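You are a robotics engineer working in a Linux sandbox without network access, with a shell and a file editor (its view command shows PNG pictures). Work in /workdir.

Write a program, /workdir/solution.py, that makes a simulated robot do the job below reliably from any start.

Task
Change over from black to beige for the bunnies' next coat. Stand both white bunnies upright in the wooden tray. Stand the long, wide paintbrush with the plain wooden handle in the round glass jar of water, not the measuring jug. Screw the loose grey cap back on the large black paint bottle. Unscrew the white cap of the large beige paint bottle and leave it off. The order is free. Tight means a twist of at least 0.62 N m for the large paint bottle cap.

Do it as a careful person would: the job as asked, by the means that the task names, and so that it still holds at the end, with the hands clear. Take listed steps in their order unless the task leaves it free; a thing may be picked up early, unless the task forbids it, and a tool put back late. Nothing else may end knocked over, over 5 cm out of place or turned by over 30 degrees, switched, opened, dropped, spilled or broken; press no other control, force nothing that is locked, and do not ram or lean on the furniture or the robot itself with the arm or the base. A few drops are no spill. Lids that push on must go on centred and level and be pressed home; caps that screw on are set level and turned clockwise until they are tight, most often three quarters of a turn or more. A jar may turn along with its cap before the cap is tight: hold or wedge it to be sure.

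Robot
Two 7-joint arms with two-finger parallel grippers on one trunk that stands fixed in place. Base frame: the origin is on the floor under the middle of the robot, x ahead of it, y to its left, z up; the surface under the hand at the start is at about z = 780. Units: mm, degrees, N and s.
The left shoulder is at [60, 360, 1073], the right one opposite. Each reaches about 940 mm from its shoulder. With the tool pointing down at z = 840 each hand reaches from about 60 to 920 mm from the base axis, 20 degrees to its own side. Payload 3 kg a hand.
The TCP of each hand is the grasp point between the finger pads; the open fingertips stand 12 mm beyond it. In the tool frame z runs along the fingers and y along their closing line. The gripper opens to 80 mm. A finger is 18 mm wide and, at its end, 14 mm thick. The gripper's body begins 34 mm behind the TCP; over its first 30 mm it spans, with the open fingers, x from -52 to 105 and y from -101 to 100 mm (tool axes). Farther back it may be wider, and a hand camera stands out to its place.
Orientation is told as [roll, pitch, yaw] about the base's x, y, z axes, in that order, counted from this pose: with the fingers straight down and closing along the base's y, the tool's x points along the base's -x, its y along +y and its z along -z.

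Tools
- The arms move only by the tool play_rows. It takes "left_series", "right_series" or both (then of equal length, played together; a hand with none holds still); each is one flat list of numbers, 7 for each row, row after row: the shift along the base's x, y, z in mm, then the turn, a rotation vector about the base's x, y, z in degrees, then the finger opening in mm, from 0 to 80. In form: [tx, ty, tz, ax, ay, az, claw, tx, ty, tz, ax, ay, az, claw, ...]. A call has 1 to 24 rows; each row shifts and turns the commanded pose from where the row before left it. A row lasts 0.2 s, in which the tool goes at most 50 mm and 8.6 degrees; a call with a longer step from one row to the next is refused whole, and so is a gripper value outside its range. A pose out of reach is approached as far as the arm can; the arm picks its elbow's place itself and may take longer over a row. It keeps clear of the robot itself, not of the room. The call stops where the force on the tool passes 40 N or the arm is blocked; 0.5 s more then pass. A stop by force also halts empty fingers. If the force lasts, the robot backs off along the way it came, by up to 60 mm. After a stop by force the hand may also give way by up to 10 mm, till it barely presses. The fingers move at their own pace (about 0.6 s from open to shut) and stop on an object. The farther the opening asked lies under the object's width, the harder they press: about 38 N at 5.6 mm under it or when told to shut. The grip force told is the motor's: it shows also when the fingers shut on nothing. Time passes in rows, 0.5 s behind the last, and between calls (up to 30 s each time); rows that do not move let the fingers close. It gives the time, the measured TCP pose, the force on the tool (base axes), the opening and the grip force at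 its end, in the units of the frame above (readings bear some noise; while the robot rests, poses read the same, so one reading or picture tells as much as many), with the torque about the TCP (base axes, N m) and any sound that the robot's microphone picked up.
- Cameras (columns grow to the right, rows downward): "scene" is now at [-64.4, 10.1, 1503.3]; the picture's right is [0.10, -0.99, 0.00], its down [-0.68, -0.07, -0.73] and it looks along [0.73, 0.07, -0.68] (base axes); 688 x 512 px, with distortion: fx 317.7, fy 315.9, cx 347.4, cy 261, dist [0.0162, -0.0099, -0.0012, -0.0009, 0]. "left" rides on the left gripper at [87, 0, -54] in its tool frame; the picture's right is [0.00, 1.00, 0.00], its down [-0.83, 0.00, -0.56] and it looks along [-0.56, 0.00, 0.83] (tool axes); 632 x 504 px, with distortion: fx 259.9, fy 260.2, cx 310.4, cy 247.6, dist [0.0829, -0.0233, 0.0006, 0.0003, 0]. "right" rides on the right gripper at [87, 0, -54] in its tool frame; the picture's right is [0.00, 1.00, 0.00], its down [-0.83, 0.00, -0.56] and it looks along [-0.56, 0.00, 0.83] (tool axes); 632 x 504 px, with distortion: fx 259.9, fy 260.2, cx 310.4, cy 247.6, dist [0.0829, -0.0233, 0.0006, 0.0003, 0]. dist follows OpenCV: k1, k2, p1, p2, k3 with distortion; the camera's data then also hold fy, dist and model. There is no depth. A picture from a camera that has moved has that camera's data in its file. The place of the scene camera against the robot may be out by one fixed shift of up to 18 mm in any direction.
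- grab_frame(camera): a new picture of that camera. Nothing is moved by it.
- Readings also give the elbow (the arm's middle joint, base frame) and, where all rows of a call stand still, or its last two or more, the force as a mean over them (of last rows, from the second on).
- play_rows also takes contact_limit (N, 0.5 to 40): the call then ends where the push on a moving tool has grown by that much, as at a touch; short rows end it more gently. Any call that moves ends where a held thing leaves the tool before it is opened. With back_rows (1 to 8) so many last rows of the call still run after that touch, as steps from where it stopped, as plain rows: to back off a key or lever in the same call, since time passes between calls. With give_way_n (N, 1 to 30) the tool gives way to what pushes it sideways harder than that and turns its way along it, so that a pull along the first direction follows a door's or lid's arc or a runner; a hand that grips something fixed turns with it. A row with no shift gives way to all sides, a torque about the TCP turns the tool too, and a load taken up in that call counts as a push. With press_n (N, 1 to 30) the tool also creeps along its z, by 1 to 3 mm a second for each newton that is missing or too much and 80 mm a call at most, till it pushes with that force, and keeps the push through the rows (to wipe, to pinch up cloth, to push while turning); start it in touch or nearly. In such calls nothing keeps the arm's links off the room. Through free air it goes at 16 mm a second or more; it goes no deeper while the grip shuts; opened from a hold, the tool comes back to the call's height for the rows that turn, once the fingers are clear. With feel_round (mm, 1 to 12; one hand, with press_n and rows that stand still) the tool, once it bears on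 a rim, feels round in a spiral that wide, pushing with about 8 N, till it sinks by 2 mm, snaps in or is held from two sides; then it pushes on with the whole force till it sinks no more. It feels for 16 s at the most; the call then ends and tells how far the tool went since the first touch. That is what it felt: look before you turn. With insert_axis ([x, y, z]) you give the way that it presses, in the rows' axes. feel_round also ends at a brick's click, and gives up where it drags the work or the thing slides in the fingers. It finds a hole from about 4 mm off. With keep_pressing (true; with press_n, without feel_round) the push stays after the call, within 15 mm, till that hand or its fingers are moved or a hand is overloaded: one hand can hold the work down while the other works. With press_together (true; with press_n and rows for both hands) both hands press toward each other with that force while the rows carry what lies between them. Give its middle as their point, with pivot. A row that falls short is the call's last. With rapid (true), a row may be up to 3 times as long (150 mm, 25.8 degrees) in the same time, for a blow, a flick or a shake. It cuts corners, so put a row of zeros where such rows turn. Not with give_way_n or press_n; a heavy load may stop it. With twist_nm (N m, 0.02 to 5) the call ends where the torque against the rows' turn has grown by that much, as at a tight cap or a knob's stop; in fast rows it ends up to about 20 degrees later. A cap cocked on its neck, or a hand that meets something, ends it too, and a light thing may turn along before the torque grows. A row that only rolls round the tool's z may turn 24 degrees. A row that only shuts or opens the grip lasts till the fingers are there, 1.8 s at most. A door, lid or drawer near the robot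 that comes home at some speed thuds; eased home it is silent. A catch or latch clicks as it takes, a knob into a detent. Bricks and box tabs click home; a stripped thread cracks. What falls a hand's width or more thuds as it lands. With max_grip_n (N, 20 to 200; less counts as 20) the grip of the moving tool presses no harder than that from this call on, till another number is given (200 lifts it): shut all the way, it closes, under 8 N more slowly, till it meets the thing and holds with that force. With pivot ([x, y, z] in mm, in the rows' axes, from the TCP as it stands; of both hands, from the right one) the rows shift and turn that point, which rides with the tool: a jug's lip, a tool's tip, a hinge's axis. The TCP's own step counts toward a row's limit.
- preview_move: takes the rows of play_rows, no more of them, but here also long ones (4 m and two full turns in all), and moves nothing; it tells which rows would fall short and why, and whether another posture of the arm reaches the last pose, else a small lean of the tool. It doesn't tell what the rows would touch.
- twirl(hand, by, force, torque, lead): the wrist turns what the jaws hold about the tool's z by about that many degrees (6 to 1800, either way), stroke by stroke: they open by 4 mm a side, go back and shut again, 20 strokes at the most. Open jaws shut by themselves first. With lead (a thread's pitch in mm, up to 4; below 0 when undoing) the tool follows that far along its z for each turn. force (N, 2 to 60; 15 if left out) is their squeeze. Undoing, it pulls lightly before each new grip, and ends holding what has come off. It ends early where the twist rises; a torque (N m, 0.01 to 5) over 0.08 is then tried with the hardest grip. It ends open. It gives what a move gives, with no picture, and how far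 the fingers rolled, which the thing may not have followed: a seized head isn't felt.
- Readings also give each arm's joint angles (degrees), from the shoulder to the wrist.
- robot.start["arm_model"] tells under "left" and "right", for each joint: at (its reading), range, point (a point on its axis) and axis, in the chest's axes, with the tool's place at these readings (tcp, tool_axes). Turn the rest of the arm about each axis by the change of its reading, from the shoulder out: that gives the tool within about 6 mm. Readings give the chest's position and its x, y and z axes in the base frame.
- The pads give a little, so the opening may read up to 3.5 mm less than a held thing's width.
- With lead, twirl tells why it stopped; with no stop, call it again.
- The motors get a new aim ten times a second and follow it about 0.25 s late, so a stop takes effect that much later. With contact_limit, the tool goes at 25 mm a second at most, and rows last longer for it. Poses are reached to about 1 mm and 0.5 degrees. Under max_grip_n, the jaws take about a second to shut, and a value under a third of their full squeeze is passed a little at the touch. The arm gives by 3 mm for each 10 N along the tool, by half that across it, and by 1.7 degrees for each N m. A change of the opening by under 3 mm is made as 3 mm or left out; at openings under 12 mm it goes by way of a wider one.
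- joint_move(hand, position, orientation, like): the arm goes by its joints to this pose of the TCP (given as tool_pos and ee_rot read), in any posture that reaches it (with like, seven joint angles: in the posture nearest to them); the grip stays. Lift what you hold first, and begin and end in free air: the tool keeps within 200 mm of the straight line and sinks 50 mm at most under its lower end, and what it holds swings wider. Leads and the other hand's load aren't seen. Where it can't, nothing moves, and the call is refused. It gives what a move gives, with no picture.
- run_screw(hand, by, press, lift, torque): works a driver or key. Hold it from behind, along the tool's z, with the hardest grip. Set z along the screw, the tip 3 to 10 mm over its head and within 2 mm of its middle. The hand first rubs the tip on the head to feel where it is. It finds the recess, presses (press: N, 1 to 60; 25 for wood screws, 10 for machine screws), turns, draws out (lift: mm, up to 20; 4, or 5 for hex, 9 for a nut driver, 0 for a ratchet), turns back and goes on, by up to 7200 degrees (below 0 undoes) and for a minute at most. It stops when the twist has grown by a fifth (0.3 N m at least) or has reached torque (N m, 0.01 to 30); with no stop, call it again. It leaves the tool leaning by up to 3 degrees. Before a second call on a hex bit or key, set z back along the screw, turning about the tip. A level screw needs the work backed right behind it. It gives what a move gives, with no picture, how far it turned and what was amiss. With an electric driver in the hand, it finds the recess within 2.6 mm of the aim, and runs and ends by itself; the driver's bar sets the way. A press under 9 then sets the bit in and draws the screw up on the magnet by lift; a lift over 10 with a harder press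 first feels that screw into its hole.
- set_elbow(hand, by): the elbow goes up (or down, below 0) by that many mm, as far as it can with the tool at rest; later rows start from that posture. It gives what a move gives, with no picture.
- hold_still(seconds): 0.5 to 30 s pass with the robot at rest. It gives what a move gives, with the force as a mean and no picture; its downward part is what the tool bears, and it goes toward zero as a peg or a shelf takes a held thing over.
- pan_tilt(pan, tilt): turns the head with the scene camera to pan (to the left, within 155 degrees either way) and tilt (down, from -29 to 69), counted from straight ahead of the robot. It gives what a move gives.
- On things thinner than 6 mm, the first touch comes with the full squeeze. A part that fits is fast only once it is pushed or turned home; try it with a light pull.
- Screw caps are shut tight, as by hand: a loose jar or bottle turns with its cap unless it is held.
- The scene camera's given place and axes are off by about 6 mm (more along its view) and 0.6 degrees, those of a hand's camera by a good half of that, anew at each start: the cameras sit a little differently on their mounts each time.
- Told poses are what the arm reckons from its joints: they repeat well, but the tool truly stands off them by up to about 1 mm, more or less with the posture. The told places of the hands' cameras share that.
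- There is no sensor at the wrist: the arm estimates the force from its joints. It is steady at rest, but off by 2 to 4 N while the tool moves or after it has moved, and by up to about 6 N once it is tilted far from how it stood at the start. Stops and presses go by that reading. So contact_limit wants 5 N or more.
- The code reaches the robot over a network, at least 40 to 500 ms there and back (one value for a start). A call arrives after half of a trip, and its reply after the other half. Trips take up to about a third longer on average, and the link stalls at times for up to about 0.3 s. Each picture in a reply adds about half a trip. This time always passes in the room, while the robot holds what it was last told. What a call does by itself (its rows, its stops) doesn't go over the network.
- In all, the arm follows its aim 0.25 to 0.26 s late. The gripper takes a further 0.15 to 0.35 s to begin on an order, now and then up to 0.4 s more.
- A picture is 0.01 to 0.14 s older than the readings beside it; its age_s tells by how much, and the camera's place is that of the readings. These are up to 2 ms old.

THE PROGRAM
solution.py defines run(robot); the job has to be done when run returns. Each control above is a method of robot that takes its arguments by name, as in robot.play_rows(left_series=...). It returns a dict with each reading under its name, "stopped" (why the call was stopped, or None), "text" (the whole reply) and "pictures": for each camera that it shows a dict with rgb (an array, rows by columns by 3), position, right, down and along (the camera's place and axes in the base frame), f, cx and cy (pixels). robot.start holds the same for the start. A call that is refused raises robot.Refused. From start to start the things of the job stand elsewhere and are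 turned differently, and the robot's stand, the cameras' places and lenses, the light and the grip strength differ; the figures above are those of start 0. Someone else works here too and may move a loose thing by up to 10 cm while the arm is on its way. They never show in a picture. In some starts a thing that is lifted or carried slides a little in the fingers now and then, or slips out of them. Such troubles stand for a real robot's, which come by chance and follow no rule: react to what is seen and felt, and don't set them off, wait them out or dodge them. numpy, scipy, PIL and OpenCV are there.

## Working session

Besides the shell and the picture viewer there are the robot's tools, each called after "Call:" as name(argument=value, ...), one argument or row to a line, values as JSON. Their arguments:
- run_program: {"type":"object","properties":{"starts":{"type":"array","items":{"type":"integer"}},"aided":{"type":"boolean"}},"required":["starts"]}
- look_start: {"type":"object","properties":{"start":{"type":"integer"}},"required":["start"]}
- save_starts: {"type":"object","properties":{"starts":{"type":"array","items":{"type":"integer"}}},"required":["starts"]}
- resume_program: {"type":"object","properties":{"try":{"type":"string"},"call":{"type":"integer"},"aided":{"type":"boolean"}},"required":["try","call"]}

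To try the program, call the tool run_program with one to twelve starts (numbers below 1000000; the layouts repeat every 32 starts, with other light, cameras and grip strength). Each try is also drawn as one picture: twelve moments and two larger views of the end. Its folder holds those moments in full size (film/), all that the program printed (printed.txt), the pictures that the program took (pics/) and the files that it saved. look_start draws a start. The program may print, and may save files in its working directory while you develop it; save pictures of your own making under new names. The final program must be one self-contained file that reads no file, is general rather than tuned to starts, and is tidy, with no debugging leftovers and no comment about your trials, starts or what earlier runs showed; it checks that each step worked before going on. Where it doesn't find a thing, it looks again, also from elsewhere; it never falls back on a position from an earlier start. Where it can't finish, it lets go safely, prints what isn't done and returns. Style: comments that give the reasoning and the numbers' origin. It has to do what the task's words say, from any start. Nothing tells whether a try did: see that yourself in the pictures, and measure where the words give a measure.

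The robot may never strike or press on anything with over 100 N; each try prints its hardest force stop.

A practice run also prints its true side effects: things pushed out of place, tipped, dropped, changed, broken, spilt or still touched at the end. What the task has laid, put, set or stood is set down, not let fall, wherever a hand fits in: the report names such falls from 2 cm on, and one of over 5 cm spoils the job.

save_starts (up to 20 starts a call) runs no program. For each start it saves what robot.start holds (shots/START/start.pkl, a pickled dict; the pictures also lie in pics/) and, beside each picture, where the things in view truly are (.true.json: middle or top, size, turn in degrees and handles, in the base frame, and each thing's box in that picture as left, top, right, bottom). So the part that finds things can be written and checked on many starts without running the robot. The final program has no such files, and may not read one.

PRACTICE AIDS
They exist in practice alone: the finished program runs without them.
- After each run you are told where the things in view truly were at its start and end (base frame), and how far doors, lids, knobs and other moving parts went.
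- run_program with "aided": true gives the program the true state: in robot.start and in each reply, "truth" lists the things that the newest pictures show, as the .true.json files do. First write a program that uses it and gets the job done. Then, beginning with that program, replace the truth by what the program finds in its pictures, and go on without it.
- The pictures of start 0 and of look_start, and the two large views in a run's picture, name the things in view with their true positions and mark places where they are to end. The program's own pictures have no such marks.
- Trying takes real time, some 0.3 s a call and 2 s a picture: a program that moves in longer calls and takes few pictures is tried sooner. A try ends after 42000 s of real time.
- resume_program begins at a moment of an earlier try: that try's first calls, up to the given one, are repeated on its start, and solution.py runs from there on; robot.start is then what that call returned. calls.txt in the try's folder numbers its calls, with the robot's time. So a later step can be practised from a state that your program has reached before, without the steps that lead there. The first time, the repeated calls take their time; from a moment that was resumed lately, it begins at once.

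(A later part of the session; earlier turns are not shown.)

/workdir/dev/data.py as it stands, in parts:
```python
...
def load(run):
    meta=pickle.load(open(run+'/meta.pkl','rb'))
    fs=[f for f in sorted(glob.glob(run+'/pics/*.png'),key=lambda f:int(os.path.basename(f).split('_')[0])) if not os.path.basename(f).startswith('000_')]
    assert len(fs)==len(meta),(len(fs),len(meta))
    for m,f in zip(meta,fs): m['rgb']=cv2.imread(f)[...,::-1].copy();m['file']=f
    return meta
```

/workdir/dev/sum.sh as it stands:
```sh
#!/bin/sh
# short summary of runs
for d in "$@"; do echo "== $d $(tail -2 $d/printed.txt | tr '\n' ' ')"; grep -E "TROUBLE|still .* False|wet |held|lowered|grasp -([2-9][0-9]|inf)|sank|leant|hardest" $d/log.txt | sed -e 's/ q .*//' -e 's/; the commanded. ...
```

Call:
run_program(
  starts=[40,58,38,39,47,49,53,54],
  aided=true,
)

```text
start 40: the program ran to its end; ended at 760 s after 349 calls; force stops 0; side effects: none; picture: runs/020_start40/film.png
truly, at the start (base frame, mm): bunny figurine middle [572.0, 118.0, 810.0], turned -178.0 degrees; wooden tray top [384.0, 193.0, 785.0], turned 68.0 degrees; bunny figurine middle [600.0, 54.0, 810.0], turned 11.0 degrees; wide flat paintbrush middle [585.0, -306.0, 785.0], turned 82.0 degrees; rinse jar middle [409.0, -366.0, 828.0], turned 109.0 degrees; large paint bottle middle [627.0, -98.0, 851.0], turned -112.0 degrees; large paint bottle middle [332.0, -181.0, 851.0], turned -104.0 degrees; large paint bottle cap middle [332.0, -181.0, 919.0], turned -104.0 degrees; paint cup middle [675.0, -320.0, 798.0], turned -90.0 degrees; large paint bottle cap middle [470.0, -200.0, 792.0], turned -90.0 degrees; paint cup middle [695.0, -245.0, 798.0], turned -90.0 degrees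; paint cup middle [713.0, -168.0, 798.0], turned -90.0 degrees; banding wheel plate middle [650.0, 445.0, 820.0], turned to 0.0 degrees (shut 0.0, open 360.0); small paint bottle cap middle [860.0, -365.0, 865.0], turned -76.0 degrees; craft dryer middle [680.0, 644.0, 809.0], turned -135.0 degrees; small paint bottle cap middle [868.0, -433.0, 865.0], turned -91.0 degrees
truly, at the end (base frame, mm): bunny figurine middle [360.0, 135.0, 815.0], turned 53.0 degrees; wooden tray top [384.0, 193.0, 785.0], turned 68.0 degrees; bunny figurine middle [408.0, 248.0, 815.0], turned 175.0 degrees; wide flat paintbrush middle [371.0, -369.0, 892.0], turned 2.0 degrees; rinse jar middle [409.0, -366.0, 828.0], turned 109.0 degrees; large paint bottle middle [627.0, -97.0, 851.0], turned -114.0 degrees; large paint bottle middle [332.0, -181.0, 851.0], turned -104.0 degrees; banding wheel plate middle [650.0, 445.0, 820.0], turned to 0.0 degrees (shut 0.0, open 360.0); banding wheel middle [650.0, 445.0, 797.0], turned -90.0 degrees; cleaning rag middle [633.0, -637.0, 781.0], its own corners [[541.0, -558.0, 781.0], [553.0, -725.0, 781.0], [720.0, -714.0, 783.0], [708.0, -547.0, 781.0]], 100% lying open; craft dryer middle [680.0, 644.0, 809.0], turned -135.0 degrees; wooden tray middle [384.0, 193.0, 791.0], turned 68.0 degrees; paint cup middle [675.0, -320.0, 798.0], turned -90.0 degrees; craft dryer switch middle [720.0, 661.0, 829.0], slid to 0.0 (shut 0.0, open 12.0); fine paintbrush middle [803.0, -579.0, 862.0], turned 153.0 degrees
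truly, parts that move: banding wheel plate turns from 0 (shut) to 360 (open) degrees: 0 at the start, 0 to 0 on the way, 0 at the end; craft dryer switch slides from 0 (shut) to 12 (open) mm: 0 at the start, 0 to 0 on the way, 0 at the end
All done.
time 760 cpu 40 pictures 63

start 58: the program ran to its end; ended at 756 s after 360 calls; force stops 0; side effects: none; picture: runs/020_start58/film.png
truly, at the start (base frame, mm): bunny figurine middle [707.0, 236.0, 810.0], turned 48.0 degrees; wooden tray top [345.0, 307.0, 785.0], turned 75.0 degrees; bunny figurine middle [644.0, 95.0, 810.0], turned 99.0 degrees; wide flat paintbrush middle [535.0, -206.0, 785.0], turned 82.0 degrees; rinse jar middle [369.0, -355.0, 828.0], turned -34.0 degrees; large paint bottle middle [577.0, 2.0, 851.0], turned -113.0 degrees; large paint bottle middle [258.0, -121.0, 851.0], turned -123.0 degrees; fine paintbrush middle [753.0, -479.0, 862.0], turned 153.0 degrees; medium flat paintbrush middle [789.0, -466.0, 875.0], turned 23.0 degrees; small flat paintbrush middle [772.0, -499.0, 866.0], turned -98.0 degrees; small paint bottle cap middle [810.0, -401.0, 865.0], turned -106.0 degrees; small paint bottle cap middle [818.0, -333.0, 865.0], turned -91.0 degrees; small paint bottle cap middle [810.0, -265.0, 865.0], turned -76.0 degrees; paint cup middle [625.0, -220.0, 798.0], turned -90.0 degrees; brush pot middle [770.0, -480.0, 832.0], turned -90.0 degrees; wooden stir stick middle [725.0, -300.0, 781.0], turned -86.0 degrees
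truly, at the end (base frame, mm): bunny figurine middle [330.0, 250.0, 815.0], turned 145.0 degrees; wooden tray top [345.0, 307.0, 785.0], turned 75.0 degrees; bunny figurine middle [360.0, 365.0, 815.0], turned -4.0 degrees; wide flat paintbrush middle [331.0, -352.0, 892.0], turned -2.0 degrees; rinse jar middle [369.0, -355.0, 828.0], turned -34.0 degrees; large paint bottle middle [577.0, 3.0, 851.0], turned -112.0 degrees; large paint bottle middle [258.0, -119.0, 851.0], turned -119.0 degrees; banding wheel plate middle [600.0, 545.0, 820.0], turned to 0.0 degrees (shut 0.0, open 360.0); cleaning rag middle [583.0, -537.0, 781.0], its own corners [[491.0, -458.0, 781.0], [503.0, -625.0, 781.0], [670.0, -614.0, 783.0], [658.0, -448.0, 781.0]], 100% lying open; wooden tray middle [345.0, 307.0, 791.0], turned 75.0 degrees; banding wheel middle [600.0, 545.0, 797.0], turned -90.0 degrees; fine paintbrush middle [753.0, -479.0, 862.0], turned 153.0 degrees; small flat paintbrush middle [772.0, -499.0, 866.0], turned -98.0 degrees; medium flat paintbrush middle [789.0, -466.0, 875.0], turned 23.0 degrees; craft dryer middle [630.0, 744.0, 809.0], turned -135.0 degrees; sponge middle [740.0, -585.0, 796.0]
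truly, parts that move: banding wheel plate turns from 0 (shut) to 360 (open) degrees: 0 at the start, 0 to 0 on the way, 0 at the end
All done.
time 756 cpu 43 pictures 63

start 38: the program ran to its end; ended at 1137 s after 520 calls; force stops 0; side effects: none; picture: runs/020_start38/film.png
truly, at the start (base frame, mm): bunny figurine middle [691.0, 177.0, 810.0], turned 90.0 degrees; wooden tray top [460.0, 350.0, 785.0], turned -90.0 degrees; bunny figurine middle [750.0, 118.0, 810.0], turned 91.0 degrees; wide flat paintbrush middle [635.0, -256.0, 785.0], turned 82.0 degrees; rinse jar middle [500.0, -310.0, 828.0], turned -90.0 degrees; large paint bottle middle [677.0, -48.0, 851.0], turned -113.0 degrees; large paint bottle middle [480.0, 40.0, 851.0], turned -90.0 degrees; large paint bottle cap middle [520.0, -150.0, 792.0], turned -90.0 degrees; large paint bottle cap middle [480.0, 40.0, 919.0], turned -90.0 degrees; paint cup middle [725.0, -270.0, 798.0], turned -90.0 degrees; paint cup middle [745.0, -195.0, 798.0], turned -90.0 degrees; wooden tray middle [460.0, 350.0, 791.0], turned -90.0 degrees; lower palette sheet middle [727.0, 140.0, 780.0], its own corners [[605.0, 276.0, 783.0], [618.0, 11.0, 781.0], [842.0, 9.0, 780.0], [835.0, 289.0, 786.0]], 100% lying open; upper palette sheet middle [731.0, 133.0, 781.0], its own corners [[604.0, 270.0, 783.0], [635.0, -14.0, 786.0], [849.0, -4.0, 785.0], [834.0, 288.0, 787.0]], 100% lying open; paint cup middle [763.0, -118.0, 798.0], turned -90.0 degrees; banding wheel plate middle [700.0, 495.0, 820.0], turned to 0.0 degrees (shut 0.0, open 360.0)
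truly, at the end (base frame, mm): bunny figurine middle [458.0, 288.0, 815.0], turned -175.0 degrees; wooden tray top [460.0, 350.0, 785.0], turned -90.0 degrees; bunny figurine middle [460.0, 409.0, 815.0], turned -157.0 degrees; wide flat paintbrush middle [462.0, -316.0, 892.0], turned 6.0 degrees; rinse jar middle [500.0, -310.0, 828.0], turned -90.0 degrees; large paint bottle middle [679.0, -45.0, 851.0], turned -118.0 degrees; large paint bottle middle [480.0, 40.0, 851.0], turned -89.0 degrees; wooden tray middle [460.0, 350.0, 791.0], turned -90.0 degrees; banding wheel plate middle [700.0, 495.0, 820.0], turned to 0.0 degrees (shut 0.0, open 360.0); banding wheel middle [700.0, 495.0, 797.0], turned -90.0 degrees; cleaning rag middle [683.0, -587.0, 781.0], its own corners [[591.0, -508.0, 781.0], [603.0, -675.0, 781.0], [770.0, -664.0, 783.0], [758.0, -498.0, 781.0]], 100% lying open
truly, parts that move: banding wheel plate turns from 0 (shut) to 360 (open) degrees: 0 at the start, 0 to 0 on the way, 0 at the end; glue gun trigger turns from 0 (shut) to 22 (open) degrees: -0 at the start, -0 to -0 on the way, -0 at the end; glue gun switch slides from 0 (shut) to 10 (open) mm: 0 at the start, 0 to 0 on the way, 0 at the end
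While standing the bunnies in the tray: the second bunny was not found.
While standing the brush in the jar: the load slipped out of the right hand.
All done.
time 1137 cpu 87 pictures 121

start 39: the program ran to its end; ended at 790 s after 344 calls; force stops 0; side effects: none; picture: runs/020_start39/film.png
truly, at the start (base frame, mm): bunny figurine middle [612.0, 322.0, 810.0], turned -88.0 degrees; wooden tray top [430.0, 326.0, 785.0], turned 84.0 degrees; bunny figurine middle [712.0, 242.0, 810.0], turned 126.0 degrees; wide flat paintbrush middle [585.0, -156.0, 785.0], turned 82.0 degrees; rinse jar middle [329.0, -145.0, 828.0], turned -171.0 degrees; large paint bottle middle [627.0, 52.0, 851.0], turned -113.0 degrees; large paint bottle middle [508.0, 96.0, 851.0], turned 62.0 degrees; large paint bottle cap middle [508.0, 96.0, 919.0], turned 62.0 degrees; wooden tray middle [430.0, 326.0, 791.0], turned 84.0 degrees; paint cup middle [675.0, -170.0, 798.0], turned -90.0 degrees; small paint bottle cap middle [860.0, -215.0, 865.0], turned -76.0 degrees; paint cup middle [695.0, -95.0, 798.0], turned -90.0 degrees; small paint bottle cap middle [868.0, -283.0, 865.0], turned -91.0 degrees; fine paintbrush middle [803.0, -429.0, 862.0], turned 153.0 degrees; wooden stir stick middle [775.0, -250.0, 781.0], turned -86.0 degrees; small paint bottle cap middle [860.0, -351.0, 865.0], turned -106.0 degrees
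truly, at the end (base frame, mm): bunny figurine middle [437.0, 385.0, 815.0], turned 176.0 degrees; wooden tray top [430.0, 326.0, 785.0], turned 84.0 degrees; bunny figurine middle [424.0, 266.0, 815.0], turned 145.0 degrees; wide flat paintbrush middle [291.0, -146.0, 892.0], turned -1.0 degrees; rinse jar middle [329.0, -145.0, 828.0], turned -171.0 degrees; large paint bottle middle [628.0, 53.0, 851.0], turned -113.0 degrees; large paint bottle middle [508.0, 96.0, 851.0], turned 61.0 degrees; wooden tray middle [430.0, 326.0, 791.0], turned 84.0 degrees; banding wheel plate middle [650.0, 595.0, 820.0], turned to 0.0 degrees (shut 0.0, open 360.0); cleaning rag middle [633.0, -487.0, 781.0], its own corners [[541.0, -408.0, 781.0], [553.0, -575.0, 781.0], [720.0, -564.0, 783.0], [708.0, -398.0, 781.0]], 100% lying open; banding wheel middle [650.0, 595.0, 797.0], turned -90.0 degrees; fine paintbrush middle [803.0, -429.0, 862.0], turned 153.0 degrees
truly, parts that move: banding wheel plate turns from 0 (shut) to 360 (open) degrees: 0 at the start, 0 to 0 on the way, 0 at the end
All done.
time 790 cpu 42 pictures 63

start 47: the program ran to its end; ended at 661 s after 303 calls; force stops 0; side effects: bunny tipped; bunny is still touched; picture: runs/020_start47/film.png
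truly, at the start (base frame, mm): bunny figurine middle [640.0, 105.0, 810.0], turned 6.0 degrees; wooden tray top [505.0, 416.0, 785.0], turned -92.0 degrees; bunny figurine middle [657.0, 196.0, 810.0], turned -3.0 degrees; wide flat paintbrush middle [635.0, -306.0, 785.0], turned 82.0 degrees; rinse jar middle [492.0, -502.0, 828.0], turned 121.0 degrees; large paint bottle middle [677.0, -98.0, 851.0], turned -113.0 degrees; large paint bottle middle [546.0, -105.0, 851.0], turned -85.0 degrees; large paint bottle cap middle [546.0, -105.0, 919.0], turned -85.0 degrees; paint cup middle [725.0, -320.0, 798.0], turned -90.0 degrees; banding wheel plate middle [700.0, 445.0, 820.0], turned to 0.0 degrees (shut 0.0, open 360.0); lower palette sheet middle [727.0, 90.0, 780.0], its own corners [[605.0, 226.0, 782.0], [618.0, -39.0, 781.0], [842.0, -41.0, 780.0], [835.0, 239.0, 787.0]], 100% lying open; upper palette sheet middle [731.0, 83.0, 781.0], its own corners [[604.0, 220.0, 783.0], [635.0, -64.0, 787.0], [849.0, -54.0, 785.0], [834.0, 238.0, 787.0]], 100% lying open; large paint bottle cap middle [520.0, -200.0, 792.0], turned -90.0 degrees; paint cup middle [745.0, -245.0, 798.0], turned -90.0 degrees; banding wheel middle [700.0, 445.0, 797.0], turned -90.0 degrees; fine paintbrush middle [853.0, -579.0, 862.0], turned 153.0 degrees
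truly, at the end (base frame, mm): bunny figurine middle [641.0, 109.0, 810.0], turned -7.0 degrees; wooden tray top [505.0, 416.0, 785.0], turned -92.0 degrees; bunny figurine middle [705.0, 189.0, 843.0], turned 23.0 degrees; wide flat paintbrush middle [635.0, -306.0, 785.0], turned 82.0 degrees; rinse jar middle [492.0, -502.0, 828.0], turned 121.0 degrees; large paint bottle middle [677.0, -98.0, 851.0], turned -113.0 degrees; large paint bottle middle [546.0, -105.0, 851.0], turned -85.0 degrees; lower palette sheet middle [727.0, 92.0, 780.0], its own corners [[618.0, 239.0, 783.0], [606.0, -26.0, 781.0], [828.0, -49.0, 780.0], [848.0, 230.0, 786.0]], 100% lying open; upper palette sheet middle [730.0, 85.0, 781.0], its own corners [[617.0, 233.0, 783.0], [620.0, -52.0, 787.0], [834.0, -63.0, 785.0], [846.0, 229.0, 787.0]], 100% lying open; banding wheel plate middle [700.0, 445.0, 820.0], turned to 0.0 degrees (shut 0.0, open 360.0); banding wheel middle [700.0, 445.0, 797.0], turned -90.0 degrees; round wooden base middle [965.0, 270.0, 786.0], turned -40.0 degrees; round wooden base middle [935.0, 355.0, 786.0], turned -90.0 degrees; wooden tray middle [505.0, 416.0, 791.0], turned -92.0 degrees; large paint bottle cap middle [546.0, -105.0, 919.0], turned -85.0 degrees; aluminium drip plate middle [955.0, 478.0, 781.0], turned -100.0 degrees
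truly, parts that move: banding wheel plate turns from 0 (shut) to 360 (open) degrees: 0 at the start, 0 to 0 on the way, 0 at the end; craft dryer switch slides from 0 (shut) to 12 (open) mm: 0 at the start, 0 to 0 on the way, 0 at the end; glue gun trigger turns from 0 (shut) to 22 (open) degrees: -0 at the start, -0 to -0 on the way, -0 at the end
While standing the bunnies in the tray: the load slipped out of the left hand.
While standing the bunnies in the tray: there is no room to grasp the second bunny.
While standing the bunnies in the tray: there is no room to grasp the second bunny.
While standing the bunnies in the tray: the left hand did not get to its goal: stopped in row 11 (left hand): the force on the tool changed by as much as was asked; the commanded pose now lies on the row's line, as far along as the tool got.
DEV CAP
time 661 cpu 130 pictures 96

start 49: the program ran to its end; ended at 738 s after 344 calls; force stops 0; side effects: none; picture: runs/020_start49/film.png
truly, at the start (base frame, mm): bunny figurine middle [774.0, -61.0, 810.0], turned -53.0 degrees; wooden tray top [436.0, 149.0, 785.0], turned 124.0 degrees; bunny figurine middle [715.0, 65.0, 810.0], turned 25.0 degrees; wide flat paintbrush middle [635.0, -356.0, 785.0], turned 82.0 degrees; rinse jar middle [394.0, -307.0, 828.0], turned 10.0 degrees; large paint bottle middle [677.0, -148.0, 851.0], turned -113.0 degrees; large paint bottle middle [490.0, -113.0, 851.0], turned -177.0 degrees; large paint bottle cap middle [490.0, -113.0, 919.0], turned -177.0 degrees; wooden tray middle [436.0, 149.0, 791.0], turned 124.0 degrees; large paint bottle cap middle [520.0, -250.0, 792.0], turned -90.0 degrees; paint cup middle [725.0, -370.0, 798.0], turned -90.0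 degrees; paint cup middle [745.0, -295.0, 798.0], turned -90.0 degrees; lower palette sheet middle [727.0, 40.0, 780.0], its own corners [[605.0, 176.0, 783.0], [618.0, -89.0, 781.0], [842.0, -91.0, 780.0], [835.0, 189.0, 786.0]], 100% lying open; upper palette sheet middle [731.0, 33.0, 781.0], its own corners [[604.0, 170.0, 783.0], [635.0, -114.0, 787.0], [849.0, -104.0, 786.0], [834.0, 188.0, 787.0]], 100% lying open; paint cup middle [763.0, -218.0, 798.0], turned -90.0 degrees; banding wheel plate middle [700.0, 395.0, 820.0], turned to 0.0 degrees (shut 0.0, open 360.0)
truly, at the end (base frame, mm): bunny figurine middle [405.0, 201.0, 815.0], turned 80.0 degrees; wooden tray top [436.0, 149.0, 785.0], turned 124.0 degrees; bunny figurine middle [472.0, 99.0, 815.0], turned 27.0 degrees; wide flat paintbrush middle [356.0, -307.0, 892.0], turned 0.0 degrees; rinse jar middle [394.0, -307.0, 828.0], turned 10.0 degrees; large paint bottle middle [678.0, -148.0, 851.0], turned -113.0 degrees; large paint bottle middle [490.0, -113.0, 851.0], turned -177.0 degrees; banding wheel plate middle [700.0, 395.0, 820.0], turned to 0.0 degrees (shut 0.0, open 360.0); banding wheel middle [700.0, 395.0, 797.0], turned -90.0 degrees; craft dryer middle [730.0, 594.0, 809.0], turned -135.0 degrees; paint cup middle [725.0, -370.0, 798.0], turned -90.0 degrees; cleaning rag middle [683.0, -687.0, 781.0], its own corners [[591.0, -608.0, 781.0], [603.0, -775.0, 781.0], [770.0, -764.0, 783.0], [758.0, -598.0, 781.0]], 100% lying open; wooden tray middle [436.0, 149.0, 791.0], turned 124.0 degrees
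truly, parts that move: banding wheel plate turns from 0 (shut) to 360 (open) degrees: 0 at the start, 0 to 0 on the way, 0 at the end; craft dryer switch slides from 0 (shut) to 12 (open) mm: 0 at the start, 0 to 0 on the way, 0 at the end
All done.
time 738 cpu 40 pictures 66

start 53: the program ran to its end; ended at 729 s after 350 calls; force stops 0; side effects: palette sheet was pushed out of place; picture: runs/020_start53/film.png
truly, at the start (base frame, mm): bunny figurine middle [567.0, 294.0, 810.0], turned -177.0 degrees; wooden tray top [434.0, 291.0, 785.0], turned -90.0 degrees; bunny figurine middle [675.0, 100.0, 810.0], turned -29.0 degrees; wide flat paintbrush middle [585.0, -206.0, 785.0], turned 82.0 degrees; rinse jar middle [416.0, -464.0, 828.0], turned 106.0 degrees; large paint bottle middle [627.0, 2.0, 851.0], turned -113.0 degrees; large paint bottle middle [515.0, 26.0, 851.0], turned 63.0 degrees; large paint bottle cap middle [515.0, 26.0, 919.0], turned 63.0 degrees; paint cup middle [675.0, -220.0, 798.0], turned -90.0 degrees; paint cup middle [695.0, -145.0, 798.0], turned -90.0 degrees; large paint bottle cap middle [470.0, -100.0, 792.0], turned -90.0 degrees; paint cup middle [713.0, -68.0, 798.0], turned -90.0 degrees; small paint bottle cap middle [860.0, -265.0, 865.0], turned -76.0 degrees; wooden tray middle [434.0, 291.0, 791.0], turned -90.0 degrees; lower palette sheet middle [677.0, 190.0, 780.0], its own corners [[555.0, 326.0, 781.0], [568.0, 61.0, 781.0], [792.0, 59.0, 780.0], [785.0, 339.0, 786.0]], 100% lying open; upper palette sheet middle [681.0, 183.0, 781.0], its own corners [[554.0, 319.0, 781.0], [586.0, 36.0, 787.0], [799.0, 46.0, 785.0], [783.0, 338.0, 787.0]], 100% lying open
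truly, at the end (base frame, mm): bunny figurine middle [443.0, 230.0, 815.0], turned 168.0 degrees; wooden tray top [434.0, 291.0, 785.0], turned -90.0 degrees; bunny figurine middle [429.0, 352.0, 815.0], turned -139.0 degrees; wide flat paintbrush middle [378.0, -465.0, 892.0], turned -1.0 degrees; rinse jar middle [416.0, -464.0, 828.0], turned 106.0 degrees; large paint bottle middle [627.0, 2.0, 851.0], turned -114.0 degrees; large paint bottle middle [516.0, 27.0, 851.0], turned 68.0 degrees; wooden tray middle [434.0, 291.0, 791.0], turned -90.0 degrees; banding wheel plate middle [650.0, 545.0, 820.0], turned to 0.0 degrees (shut 0.0, open 360.0); cleaning rag middle [633.0, -537.0, 781.0], its own corners [[541.0, -458.0, 781.0], [553.0, -625.0, 781.0], [720.0, -614.0, 783.0], [708.0, -448.0, 781.0]], 100% lying open; banding wheel middle [650.0, 545.0, 797.0], turned -90.0 degrees; fine paintbrush middle [803.0, -479.0, 862.0], turned 153.0 degrees
truly, parts that move: banding wheel plate turns from 0 (shut) to 360 (open) degrees: 0 at the start, 0 to 0 on the way, 0 at the end
All done.
time 729 cpu 43 pictures 66

start 54: the program ran to its end; ended at 1161 s after 538 calls; force stops 0; side effects: none; picture: runs/020_start54/film.png
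truly, at the start (base frame, mm): bunny figurine middle [691.0, 277.0, 810.0], turned 90.0 degrees; wooden tray top [460.0, 450.0, 785.0], turned -90.0 degrees; bunny figurine middle [750.0, 218.0, 810.0], turned 91.0 degrees; wide flat paintbrush middle [635.0, -156.0, 785.0], turned 82.0 degrees; rinse jar middle [500.0, -210.0, 828.0], turned -90.0 degrees; large paint bottle middle [677.0, 52.0, 851.0], turned -113.0 degrees; large paint bottle middle [480.0, 140.0, 851.0], turned -90.0 degrees; large paint bottle cap middle [480.0, 140.0, 919.0], turned -90.0 degrees; paint cup middle [725.0, -170.0, 798.0], turned -90.0 degrees; large paint bottle cap middle [520.0, -50.0, 792.0], turned -90.0 degrees; paint cup middle [745.0, -95.0, 798.0], turned -90.0 degrees; paint cup middle [763.0, -18.0, 798.0], turned -90.0 degrees; small paint bottle cap middle [910.0, -215.0, 865.0], turned -76.0 degrees; wooden stir stick middle [825.0, -250.0, 781.0], turned -86.0 degrees; fine paintbrush middle [853.0, -429.0, 862.0], turned 153.0 degrees; small paint bottle cap middle [918.0, -283.0, 865.0], turned -91.0 degrees
truly, at the end (base frame, mm): bunny figurine middle [458.0, 507.0, 815.0], turned -178.0 degrees; wooden tray top [460.0, 450.0, 785.0], turned -90.0 degrees; bunny figurine middle [461.0, 390.0, 815.0], turned 146.0 degrees; wide flat paintbrush middle [462.0, -209.0, 892.0], turned -1.0 degrees; rinse jar middle [500.0, -210.0, 828.0], turned -90.0 degrees; large paint bottle middle [678.0, 53.0, 851.0], turned -113.0 degrees; large paint bottle middle [480.0, 143.0, 851.0], turned -82.0 degrees; wooden tray middle [460.0, 450.0, 791.0], turned -90.0 degrees; banding wheel plate middle [700.0, 595.0, 820.0], turned to 0.0 degrees (shut 0.0, open 360.0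); cleaning rag middle [683.0, -487.0, 781.0], its own corners [[591.0, -408.0, 781.0], [603.0, -575.0, 781.0], [770.0, -564.0, 783.0], [758.0, -398.0, 781.0]], 100% lying open; banding wheel middle [700.0, 595.0, 797.0], turned -90.0 degrees; large paint bottle cap middle [574.0, 229.0, 792.0], turned -4.0 degrees
truly, parts that move: banding wheel plate turns from 0 (shut) to 360 (open) degrees: 0 at the start, 0 to 0 on the way, 0 at the end; craft dryer switch slides from 0 (shut) to 12 (open) mm: 0 at the start, 0 to 0 on the way, 0 at the end; glue gun trigger turns from 0 (shut) to 22 (open) degrees: -0 at the start, -0 to -0 on the way, -0 at the end; glue gun switch slides from 0 (shut) to 10 (open) mm: 0 at the start, 0 to 0 on the way, 0 at the end
While standing the bunnies in the tray: the second bunny was not found.
While standing the bunnies in the tray: the second bunny was not found.
While standing the brush in the jar: the jar was not found.
All done.
time 1161 cpu 109 pictures 138
```

```bash
cd /workdir; sh dev/sum.sh runs/020*; sed -n 20,80p runs/020_start53/log.txt | grep -v "  at .* 9[79]0 0 " | cut -c1-200
```

```text
== runs/020_start38 All done. time 1137 cpu 87 pictures 121 
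 158.7 TROUBLE the second bunny was not found
 292.7 lowered -0.2 0.5 -0.5
 345.2 lowered -0.0 -0.3 -0.5
 418.7 held BLACK_OPEN(679 -48 780 y0 r0 c0.73 e1.32) err 1.0 1.2 75.0
 450.6 lowered 0.2 0.4 13.2
 454.0    stop right 679.0 -46.4 926.2 -0.4 0.3 0.0 75.2 | stopped in row 5 (right hand): it sank and bears again, or is held from two sides
 624.2 held BEIGE_CAPPED(480 40 780 y0 r0 c0.75 e0.81) err 0.0 -0.2 -82.5
 728.7 lowered 0.7 -0.7 -0.1
 774.5 grasp -39 ('right', '-25 0 15', 'cost 7')
 786.6 still brush False
 799.6 grasp -inf None
 799.6 grasp -59 ('right', '45 0 15', 'cost 18')
 843.0 lowered 0.5 -0.0 0.1
 869.6 still brush False
 900.0 TROUBLE the load slipped out of the right hand
 901.6    stop right 577.2 -229.1 901.4 -0.2 -0.1 0.0 91.9 | stopped in row 5 (right hand): the held thing left the tool
1129.5 wet True WET_BRUSH(501 -312 780 y6 r0 c0.67 e0.91) err 0.8 -2.0
0.39 0.71 0.73 0.81 0.83 0.85 0.88 0.94 1.03 1.0 0.8 0.78 0.72 0.9 1.08 
== runs/020_start39 All done. time 790 cpu 42 pictures 63 
 138.8 lowered 0.2 -0.8 -0.1
 194.4 lowered -0.2 -0.3 -0.2
 283.2 held BLACK_OPEN(628 51 780 y0 r0 c0.77 e1.34) err 0.0 -0.8 67.5
 317.5 lowered -0.0 0.6 0.0
 477.9 held BEIGE_CAPPED(508 96 780 y0 r0 c0.78 e0.96) err 0.0 -0.5 82.5
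 585.8 lowered -0.4 0.4 -0.1
 779.2 wet True WET_BRUSH(330 -150 780 y357 r0 c0.74 e0.93) err 1.2 -5.2
0.39 0.37 0.52 0.62 0.69 0.77 0.83 0.87 0.87 1.02 
== runs/020_start40 All done. time 760 cpu 40 pictures 63 
  90.5 grasp -23 ('left', '1 0 28', 'cost 20')
 129.3 lowered 0.6 -0.1 -0.1
 191.9 lowered 0.5 0.1 -0.6
 265.1 held BLACK_OPEN(626 -98 780 y0 r0 c0.75 e1.22) err -0.5 0.2 75.0
 297.3 lowered -0.0 0.2 -0.1
 456.7 held BEIGE_CAPPED(332 -182 780 y0 r0 c0.95 e0.97) err 0.5 -1.0 -52.5
 565.7 lowered 0.9 -0.4 -0.2
 749.8 wet True WET_BRUSH(408 -368 780 y2 r0 c0.71 e0.85) err -0.8 -1.5
0.51 0.69 0.75 0.84 0.87 0.89 0.94 
== runs/020_start47 DEV CAP time 661 cpu 130 pictures 96 
 110.6 TROUBLE the load slipped out of the left hand
 111.9    stop left 645.0 195.2 865.9 -14.9 -0.9 0.0 2.2 | stopped in row 4 (left hand): the held thing left the tool
 214.9 grasp -inf None
 214.9 grasp -inf None
 214.9 TROUBLE there is no room to grasp the second bunny
 312.5 grasp -inf None
 312.5 grasp -inf None
 312.5 TROUBLE there is no room to grasp the second bunny
 432.2 TROUBLE the left hand did not get to its goal: stopped in row 11 (left hand): the force on the tool changed by as much as was asked
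 534.8 grasp -inf None
 534.8 grasp -45 ('left', '2 3 20', 'cost 0')
 570.4 lowered 0.3 0.2 0.7
 583.5 grasp -inf None
 583.5 grasp -31 ('left', '2 3 20', 'cost 0')
 619.1 lowered -0.2 -0.1 -0.4
 632.8 grasp -inf None
 632.8 grasp -30 ('left', '2 3 20', 'cost 0')
 659.2 TROUBLE the load slid half out of the left hand

== runs/020_start49 All done. time 738 cpu 40 pictures 66 
 147.5 lowered -0.4 -0.2 -0.4
 163.7 grasp -52 ('right', '1 0 28', 'cost 18')
 163.7 grasp -44 ('right', '1 0 28', 'cost 18')
 210.5 lowered 0.8 0.4 -0.2
 278.7 held BLACK_OPEN(678 -148 780 y0 r0 c0.79 e1.15) err 0.2 0.5 75.0
 310.8 lowered 0.6 0.8 0.5
 457.4 held BEIGE_CAPPED(490 -114 780 y0 r0 c0.73 e0.70) err -0.5 -1.0 -82.5
 559.0 lowered 1.4 0.1 0.4
 728.6 wet True WET_BRUSH(396 -306 780 y0 r0 c0.71 e0.84) err 1.5 0.8
0.41 0.58 0.66 0.67 0.81 0.87 0.99 
== runs/020_start53 All done. time 729 cpu 43 pictures 66 
 104.0 still first bunny False
 144.4 lowered -0.3 -0.3 2.4
 193.8 lowered -0.3 -0.1 -0.4
 271.8 held BLACK_OPEN(627 2 780 y0 r0 c0.76 e1.23) err -1.0 0.0 67.5
 303.3 lowered 0.1 -0.1 0.2
 450.8 held BEIGE_CAPPED(516 26 780 y0 r0 c0.85 e0.75) err 0.0 0.8 -112.5
 553.3 lowered 1.0 -0.5 0.3
 721.4 wet True WET_BRUSH(415 -464 780 y-0 r0 c0.80 e0.96) err -1.2 -0.2
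0.32 0.68 0.73 0.79 0.88 
== runs/020_start54 All done. time 1161 cpu 109 pictures 138 
 137.3 TROUBLE the second bunny was not found
 311.8 TROUBLE the second bunny was not found
 441.8 lowered 0.7 0.3 -0.1
 489.0 lowered 0.7 -0.8 -0.6
 569.3 held BLACK_OPEN(678 52 780 y0 r0 c0.69 e1.29) err 0.2 -0.5 75.0
 600.8 lowered -0.2 0.1 13.1
 605.1    stop right 678.6 53.5 926.1 -0.1 -0.2 0.0 75.0 | stopped in row 5 (right hand): it sank and bears again, or is held from two sides
 761.4 held BEIGE_CAPPED(480 140 780 y0 r0 c0.75 e0.78) err 0.2 0.0 -82.5
 869.3 lowered 0.4 -0.5 -0.3
 932.4 TROUBLE the jar was not found
1012.5 grasp -39 ('right', '-25 0 15', 'cost 7')
1150.8 wet True WET_BRUSH(501 -211 780 y359 r0 c0.70 e0.96) err 1.2 -0.8
0.42 0.51 0.64 0.66 0.76 0.78 0.8 0.88 0.89 0.94 1.02 
== runs/020_start58 All done. time 756 cpu 43 pictures 63 
 128.2 lowered 0.1 0.6 -0.5
 189.7 lowered 0.1 -0.1 -0.6
 269.8 held BLACK_OPEN(578 2 780 y0 r0 c0.73 e1.08) err 0.5 0.2 75.0
 301.6 lowered 0.2 0.9 12.4
 308.8    stop right 576.5 4.3 926.5 -0.1 0.0 0.0 74.7 | stopped in row 5 (right hand): it sank and bears again, or is held from two sides
 463.8 held BEIGE_CAPPED(258 -121 780 y0 r0 c0.73 e0.91) err 0.0 -0.2 -67.5
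 568.2 lowered 0.5 -0.0 -0.1
 747.2 wet True WET_BRUSH(370 -354 780 y-2 r0 c0.85 e1.01) err 1.0 1.5
0.3 0.54 0.62 0.71 0.72 0.78 0.83 
  69.1   find tray v8+3 TRAY(434 291 780 y90 r0 c0.93 e1.27) err 0.2 0.2 TRAY(434 331 780 y90 r0 c0.65 e0.78) err 0.2 39.8
  69.1 inspect tray TRAY(434 291 780 y90 r0 c0.93 e1.27) err 0.2 0.2
  79.4   find first bunny v11+3 BUNNY(560 292 780 y191 r0 c0.69 e0.34) err -7.5 -1.5 BUNNY(515 191 780 y71 r3 c0.23 e0.29) err -53.4 -106.8
  79.4 inspect first bunny BUNNY(560 292 780 y191 r0 c0.69 e0.34) err -7.5 -1.5
  92.1   find second bunny v14+3 BUNNY(675 101 780 y338 r0 c0.76 e0.50) err -0.2 1.0 BUNNY(524 187 780 y294 r2 c0.27 e0.21) err -47.0 -108.9
  92.1 inspect second bunny BUNNY(675 101 780 y338 r0 c0.76 e0.50) err -0.2 1.0
  92.1 grasp -3 ('left', '-12 0 29', 'cost 0')
 104.0   at left 571 295 864 0 -0 0 11 q 7 14 0 135 -0 31 19
 104.0   find first bunny v17+1 BUNNY(567 294 780 y188 r0 c0.43 e0.55) err -0.2 0.0 BUNNY(598 304 780 y19 r3 c0.47 e0.27) err 26.7 8.1
 104.0 still first bunny False
 114.8   find first bunny v18+3 BUNNY(559 291 780 y200 r0 c0.71 e0.32) err -7.8 -3.0 BUNNY(516 378 780 y285 r3 c0.26 e0.30) err -51.6 88.4
 114.8 inspect first bunny BUNNY(559 291 780 y200 r0 c0.71 e0.32) err -7.8 -3.0
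 114.8 grasp -3 ('left', '-12 0 29', 'cost 0')
 124.7   at left 571 295 864 0 -0 0 20 q 4 14 3 135 -1 31 28
 129.8       TRUE bunny figurine 565 294 810 yaw -167.0 tilt 3
 129.8   grip left 26.0 F 40.7 T 0.08
 131.8       TRUE bunny figurine 564 294 832 yaw -168.0 tilt 6
 134.5       TRUE bunny figurine 565 294 876 yaw -168.0 tilt 6
 136.6       TRUE bunny figurine 441 233 875 yaw 171.0 tilt 6
 138.2       TRUE bunny figurine 441 233 864 yaw 171.0 tilt 6
 138.2   at left 447 231 866 0 -0 0 -0 q 9 0 9 155 -0 25 18
 138.2   find tray v21+1 TRAY(434 286 780 y90 r0 c0.93 e1.04) err 0.2 -5.0 TRAY(434 386 780 y90 r0 c0.62 e0.43) err 0.5 94.5
 138.2 still tray True
 140.4       TRUE bunny figurine 440 232 840 yaw 171.0 tilt 6
 144.4       TRUE bunny figurine 440 232 816 yaw 171.0 tilt 6
 144.4    stop left 446.3 231.2 818.8 0.2 -0.3 0.0 -0.2 | stopped in row 17 (left hand): the force on the tool changed by as much as was asked; the commanded pose now lies on the row's line, as far al
 144.4 lowered -0.3 -0.3 2.4
 146.2       TRUE bunny figurine 443 230 815 yaw 168.0 tilt 0
 155.4   at left 400 500 1060 0 -0 0 0 q -22 -31 0 151 0 60 -22
 158.0 grasp -13 ('left', '-12 0 29', 'cost 6')
 168.2   at left 654 116 862 -11 -10 0 -46 q 7 29 15 117 -1 21 -26
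 168.2   find second bunny v22+1 BUNNY(674 102 780 y340 r0 c0.84 e0.77) err -1.2 2.0 BUNNY(714 71 780 y322 r0 c0.57 e0.30) err 38.8 -29.2
 168.2 still second bunny True
 174.2       TRUE bunny figurine 675 96 810 yaw -41.0 tilt 1
 174.2   grip left 25.8 F 40.9 T -0.07
 176.1       TRUE bunny figurine 675 96 835 yaw -41.0 tilt 1
 178.0       TRUE bunny figurine 675 96 914 yaw -41.0 tilt 1
 181.9       TRUE bunny figurine 430 351 914 yaw -139.0 tilt 1
 187.1       TRUE bunny figurine 430 351 865 yaw -139.0 tilt 1
 187.1   at left 441 362 865 -9 12 0 -144 q -3 1 0 151 12 41 -157
 187.1   find tray v23+1 TRAY(434 296 780 y90 r0 c0.60 e1.05) err 0.0 5.0 TRAY(429 385 780 y89 r0 c0.62 e0.40) err -4.8 94.0
 187.1 still tray True
 189.4       TRUE bunny figurine 430 352 841 yaw -139.0 tilt 1
 193.8       TRUE bunny figurine 429 351 815 yaw -139.0 tilt 1
 193.8    stop left 440.6 361.7 814.7 -9.1 12.0 0.0 -144.3 | stopped in row 19 (left hand): the force on the tool changed by as much as was asked; the commanded pose now lies on the row's line, as far
 193.8 lowered -0.3 -0.1 -0.4
 207.9   at left 400 500 1060 0 -0 0 0 q -32 -32 9 151 5 61 -27
 213.0   at left 625 22 993 0 -0 0 -87 q 31 23 0 98 0 59 -56
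 218.3   at left 609 13 993 0 -0 0 -32 q 38 22 -6 100 3 58 -2
 221.0   at left 608 -5 993 0 -0 0 23 q 45 24 -12 98 5 59 53
 221.0   find black bottle v24+3 BLACK_OPEN(628 2 780 y0 r0 c0.90 e1.56) err 0.5 0.0 BLACK_CAPPED(628 2 780 y0 r0 c0.57 e0.81) err 0.5 0.0
```

View /workdir/runs/020_start53/film.png

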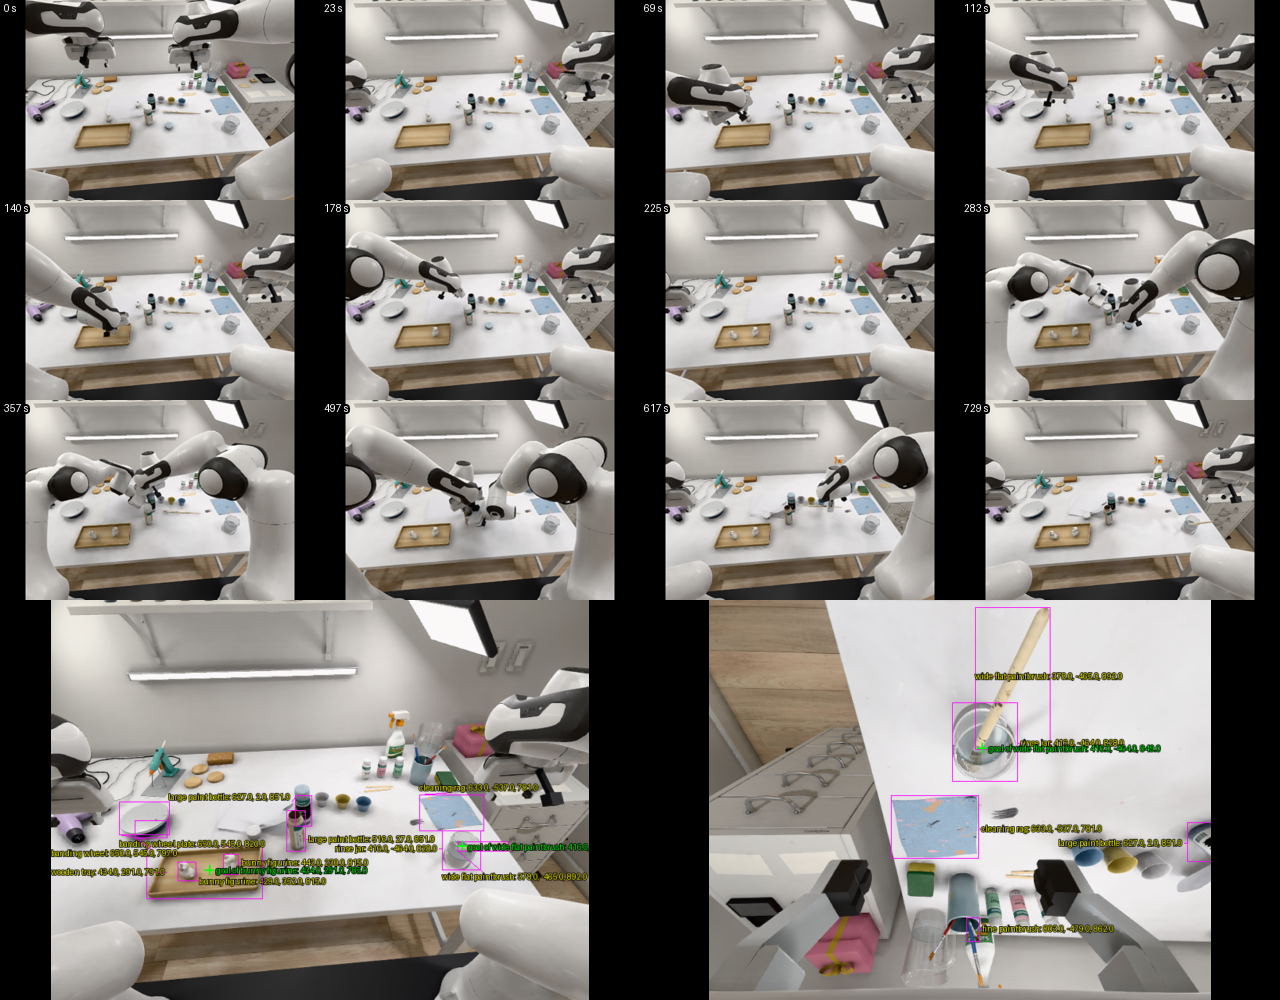

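```bash
cd /workdir && cat > dev/sheet.py <<'E'
import pickle,sys,numpy as np
for d in sys.argv[1:]:
    print('==',d);last={}
    for i,m in enumerate(pickle.load(open(d+'/meta.pkl','rb'))):
        for t in m['truth'] or []:
            if 'palette' in t['name']:
                k=[k for k in t if 'corner' in k][0];c=np.array(t[k])
                if t['name'] not in last or np.abs(c-last[t['name']]).max()>3: print(i,'%.0f'%m['time'],m['tag'],t['name'][:5],c.astype(int).tolist());last[t['name']]=c
E
python dev/sheet.py runs/020* runs/019*; ls runs/020_start53/pics | wc -l; awk '$1>225 && $1<275 || $1>400 && $1<455|| $1>535 && $1<590' runs/020_start53/log.txt | grep -v "twist\|grip" | cut -c1-170
```

```text
== runs/020_start38
1 12 survey lower [[836, 3, 780], [835, 289, 786], [605, 276, 783], [630, -1, 780]]
1 12 survey upper [[849, -4, 785], [834, 288, 787], [604, 270, 783], [641, -19, 785]]
88 923 survey upper [[853, -9, 785], [849, 284, 787], [619, 275, 783], [645, -15, 785]]
== runs/020_start39
1 13 survey lower [[786, 103, 780], [785, 389, 786], [555, 376, 783], [580, 99, 780]]
1 13 survey upper [[799, 96, 785], [784, 388, 787], [554, 370, 783], [591, 81, 785]]
== runs/020_start40
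1 9 survey lower [[786, -47, 780], [785, 240, 786], [555, 226, 783], [580, -50, 780]]
1 9 survey upper [[799, -54, 786], [784, 238, 787], [554, 220, 783], [591, -69, 786]]
== runs/020_start47
1 10 survey lower [[836, -47, 780], [835, 239, 787], [605, 226, 782], [630, -51, 780]]
1 10 survey upper [[849, -54, 785], [834, 238, 787], [604, 220, 783], [641, -69, 786]]
19 135 survey lower [[832, -53, 780], [839, 234, 786], [608, 226, 783], [620, -45, 780]]
19 135 survey upper [[845, -60, 785], [837, 232, 787], [607, 220, 783], [637, -69, 786]]
71 456 survey lower [[824, -53, 780], [842, 233, 786], [612, 235, 783], [618, -42, 780]]
71 456 survey upper [[836, -61, 785], [841, 232, 787], [611, 229, 783], [628, -62, 786]]
88 578 close_views lower [[846, 231, 786], [616, 237, 783], [611, -34, 780], [823, -55, 780]]
92 627 close_views upper [[834, -63, 785], [845, 229, 787], [615, 231, 783], [626, -59, 786]]
== runs/020_start49
1 12 survey lower [[836, -97, 780], [835, 189, 786], [605, 176, 783], [630, -101, 780]]
2 15 survey upper [[849, -104, 786], [834, 188, 787], [604, 170, 783], [641, -119, 786]]
48 662 close_views upper [[877, -24, 786], [754, 240, 793], [549, 138, 793], [690, -115, 786]]
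48 662 close_views lower [[850, -59, 780], [788, 221, 785], [566, 158, 783], [649, -106, 780]]
== runs/020_start53
1 12 survey lower [[786, 53, 780], [785, 339, 786], [555, 326, 781], [580, 49, 780]]
1 12 survey upper [[799, 46, 785], [783, 338, 787], [554, 319, 781], [592, 31, 786]]
48 652 close_views lower [[788, 30, 780], [804, 316, 786], [574, 316, 783], [582, 39, 780]]
48 652 close_views upper [[832, 243, 788], [611, 306, 789], [557, 51, 865], [751, -20, 839]]
== runs/020_start54
1 12 survey lower [[836, 103, 780], [835, 389, 786], [605, 376, 783], [630, 99, 780]]
1 12 survey upper [[849, 96, 785], [834, 388, 787], [604, 370, 783], [641, 81, 785]]
105 950 survey upper [[855, 97, 785], [837, 389, 787], [608, 369, 783], [647, 80, 785]]
== runs/020_start58
1 11 survey lower [[736, 53, 780], [735, 339, 786], [505, 326, 783], [530, 49, 780]]
1 11 survey upper [[749, 46, 785], [734, 338, 787], [504, 320, 783], [541, 31, 786]]
== runs/019_start26
1 12 survey lower [[736, 53, 780], [735, 339, 786], [505, 326, 783], [530, 49, 780]]
1 12 survey upper [[749, 46, 785], [734, 338, 787], [504, 320, 783], [541, 31, 786]]
== runs/019_start32
1 14 survey lower [[736, -47, 780], [735, 239, 786], [505, 226, 783], [530, -51, 780]]
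1 14 survey upper [[749, -54, 785], [734, 238, 787], [504, 220, 783], [541, -69, 785]]
47 721 close_views upper [[754, -59, 786], [747, 233, 787], [518, 222, 783], [546, -68, 785]]
== runs/019_start5
1 12 survey lower [[737, 3, 780], [735, 290, 785], [505, 276, 780], [530, -1, 780]]
1 12 survey upper [[764, 14, 785], [728, 304, 792], [501, 270, 780], [558, -15, 786]]
17 130 survey lower [[727, 7, 780], [732, 294, 785], [501, 285, 780], [514, 14, 780]]
17 130 survey upper [[753, 17, 785], [727, 307, 791], [498, 282, 780], [546, -6, 786]]
38 331 close_views upper [[756, 17, 785], [724, 307, 791], [496, 277, 783], [549, -9, 785]]
38 331 close_views lower [[729, 7, 780], [730, 294, 785], [499, 281, 782], [523, 4, 780]]
== runs/019_start8
1 11 survey lower [[786, -47, 780], [785, 240, 786], [555, 226, 783], [580, -50, 780]]
1 11 survey upper [[799, -54, 786], [784, 238, 787], [554, 220, 783], [591, -69, 786]]
138
 225.2   at left 400 500 1060 0 -0 0 0 q -23 -31 0 151 0 61 -23
 231.1   at right 450 -92 970 0 -0 0 -22 q 30 -4 5 140 1 44 56
 237.5   at right 452 -110 970 0 -0 0 33 q 31 -6 2 142 0 44 -0
 240.2   at right 468 -120 970 0 -0 0 88 q 32 -4 -1 140 0 44 -57
 240.2   find grey cap v27+3 GREY_CAP(469 -100 780 y0 r0 c0.93 e0.88) err -1.0 -0.2
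 240.2 inspect grey cap GREY_CAP(469 -100 780 y0 r0 c0.93 e0.88) err -1.0 -0.2
 244.3   at right 400 -500 1060 0 -0 0 0 q -22 -32 -1 151 -0 60 -22
 257.0   at left 649 54 892 -65 27 0 -112 q 3 46 11 91 62 78 -134
 257.0   find black bottle v30+1 BLACK_OPEN(627 0 780 y0 r0 c0.67 e1.11) err 0.0 -1.5 BLACK_CAPPED(627 0 780 y0 r0 c0.69 e1.00) err 0.0 -1.8
 257.0 still black bottle True
 266.2   at right 628 2 1000 0 -0 0 32 q 30 25 3 94 -1 61 2
 271.8   at right 628 2 1000 0 -0 0 104 q 23 26 12 94 -6 61 -68
 271.8 held BLACK_OPEN(627 2 780 y0 r0 c0.76 e1.23) err -1.0 0.0 67.5 q 6 47 13 92 64 73 -135 ik 3 47 17 92 62 71 -134
 271.8 grasp -0 ('right', '0 0 16', 'cost 0')
 403.9   at left 400 500 1060 0 -0 0 0 q -23 -32 1 151 0 60 -23
 409.1   at left 514 46 1000 0 -0 0 -91 q 29 5 6 123 -1 52 -56
 414.0   at left 497 38 1000 0 -0 0 -36 q 31 4 5 125 -0 52 0
 416.7   at left 495 20 1000 0 -0 0 19 q 34 5 4 123 -1 51 57
 416.7   find beige bottle v34+3 BEIGE_CAPPED(515 26 780 y0 r0 c0.64 e0.97) err -0.2 0.2 BEIGE_OPEN(515 26 780 y0 r0 c0.26 e0.78) err -0.2 0.2
 416.7 inspect beige bottle BEIGE_CAPPED(515 26 780 y0 r0 c0.64 e0.97) err -0.2 0.2
 421.1   at left 400 500 1060 0 -0 0 0 q -22 -32 -0 151 -0 60 -22
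 435.5   at right 493 -26 892 65 -27 0 68 q 39 15 -9 141 133 53 -160
 435.5   find beige bottle v37+1 BEIGE_CAPPED(515 27 780 y0 r0 c0.80 e1.01) err -0.2 1.2 BEIGE_OPEN(515 28 780 y0 r0 c0.64 e0.96) err 0.0 1.5
 435.5 still beige bottle True
 446.3   at left 515 26 1000 0 -0 0 -148 q 35 7 2 120 -0 52 -112
 450.8   at left 515 26 1000 0 -0 0 -76 q 37 7 -1 120 0 53 -40
 450.8 held BEIGE_CAPPED(516 26 780 y0 r0 c0.85 e0.75) err 0.0 0.8 -112.5 q 40 22 -7 133 137 52 -160 ik 22 23 11 132 135 47 -165
 536.0       TRUE large paint bottle cap 516 26 967 yaw -154.0 tilt 0
 537.6       TRUE large paint bottle cap 516 26 996 yaw -154.0 tilt 0
 540.4       TRUE large paint bottle cap 574 175 996 yaw -94.0 tilt 0
 548.2       TRUE large paint bottle cap 574 176 823 yaw -94.0 tilt 0
 548.2   at left 574 175 826 -0 -0 0 -13 q 29 24 -9 128 7 29 2
 553.3       TRUE large paint bottle cap 575 175 792 yaw -94.0 tilt 0
 553.3    stop left 575.4 175.0 794.6 -0.0 -0.2 0.0 -13.1 | stopped in row 23 (left hand): the force on the tool changed by as much as was asked; the commanded pose now l
 553.3 lowered 1.0 -0.5 0.3
 564.9   at left 400 500 1060 0 -0 0 0 q -22 -32 0 151 0 60 -22
 577.9   at right 400 -500 1060 0 -0 0 0 q -21 -32 -1 151 -1 60 -22
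 582.5   at right 409 -444 970 0 -0 0 -71 q -29 -26 17 160 10 45 50
 585.2   at right 396 -457 970 0 -0 0 -16 q -20 -26 4 162 3 45 -2
 587.9   at right 399 -475 970 0 -0 0 39 q -14 -25 -6 160 -4 44 -55
 587.9   find jar v40+3 JAR(415 -463 780 y0 r0 c0.63 e1.21) err -1.0 0.8
 587.9 inspect jar JAR(415 -463 780 y0 r0 c0.63 e1.21) err -1.0 0.8
```

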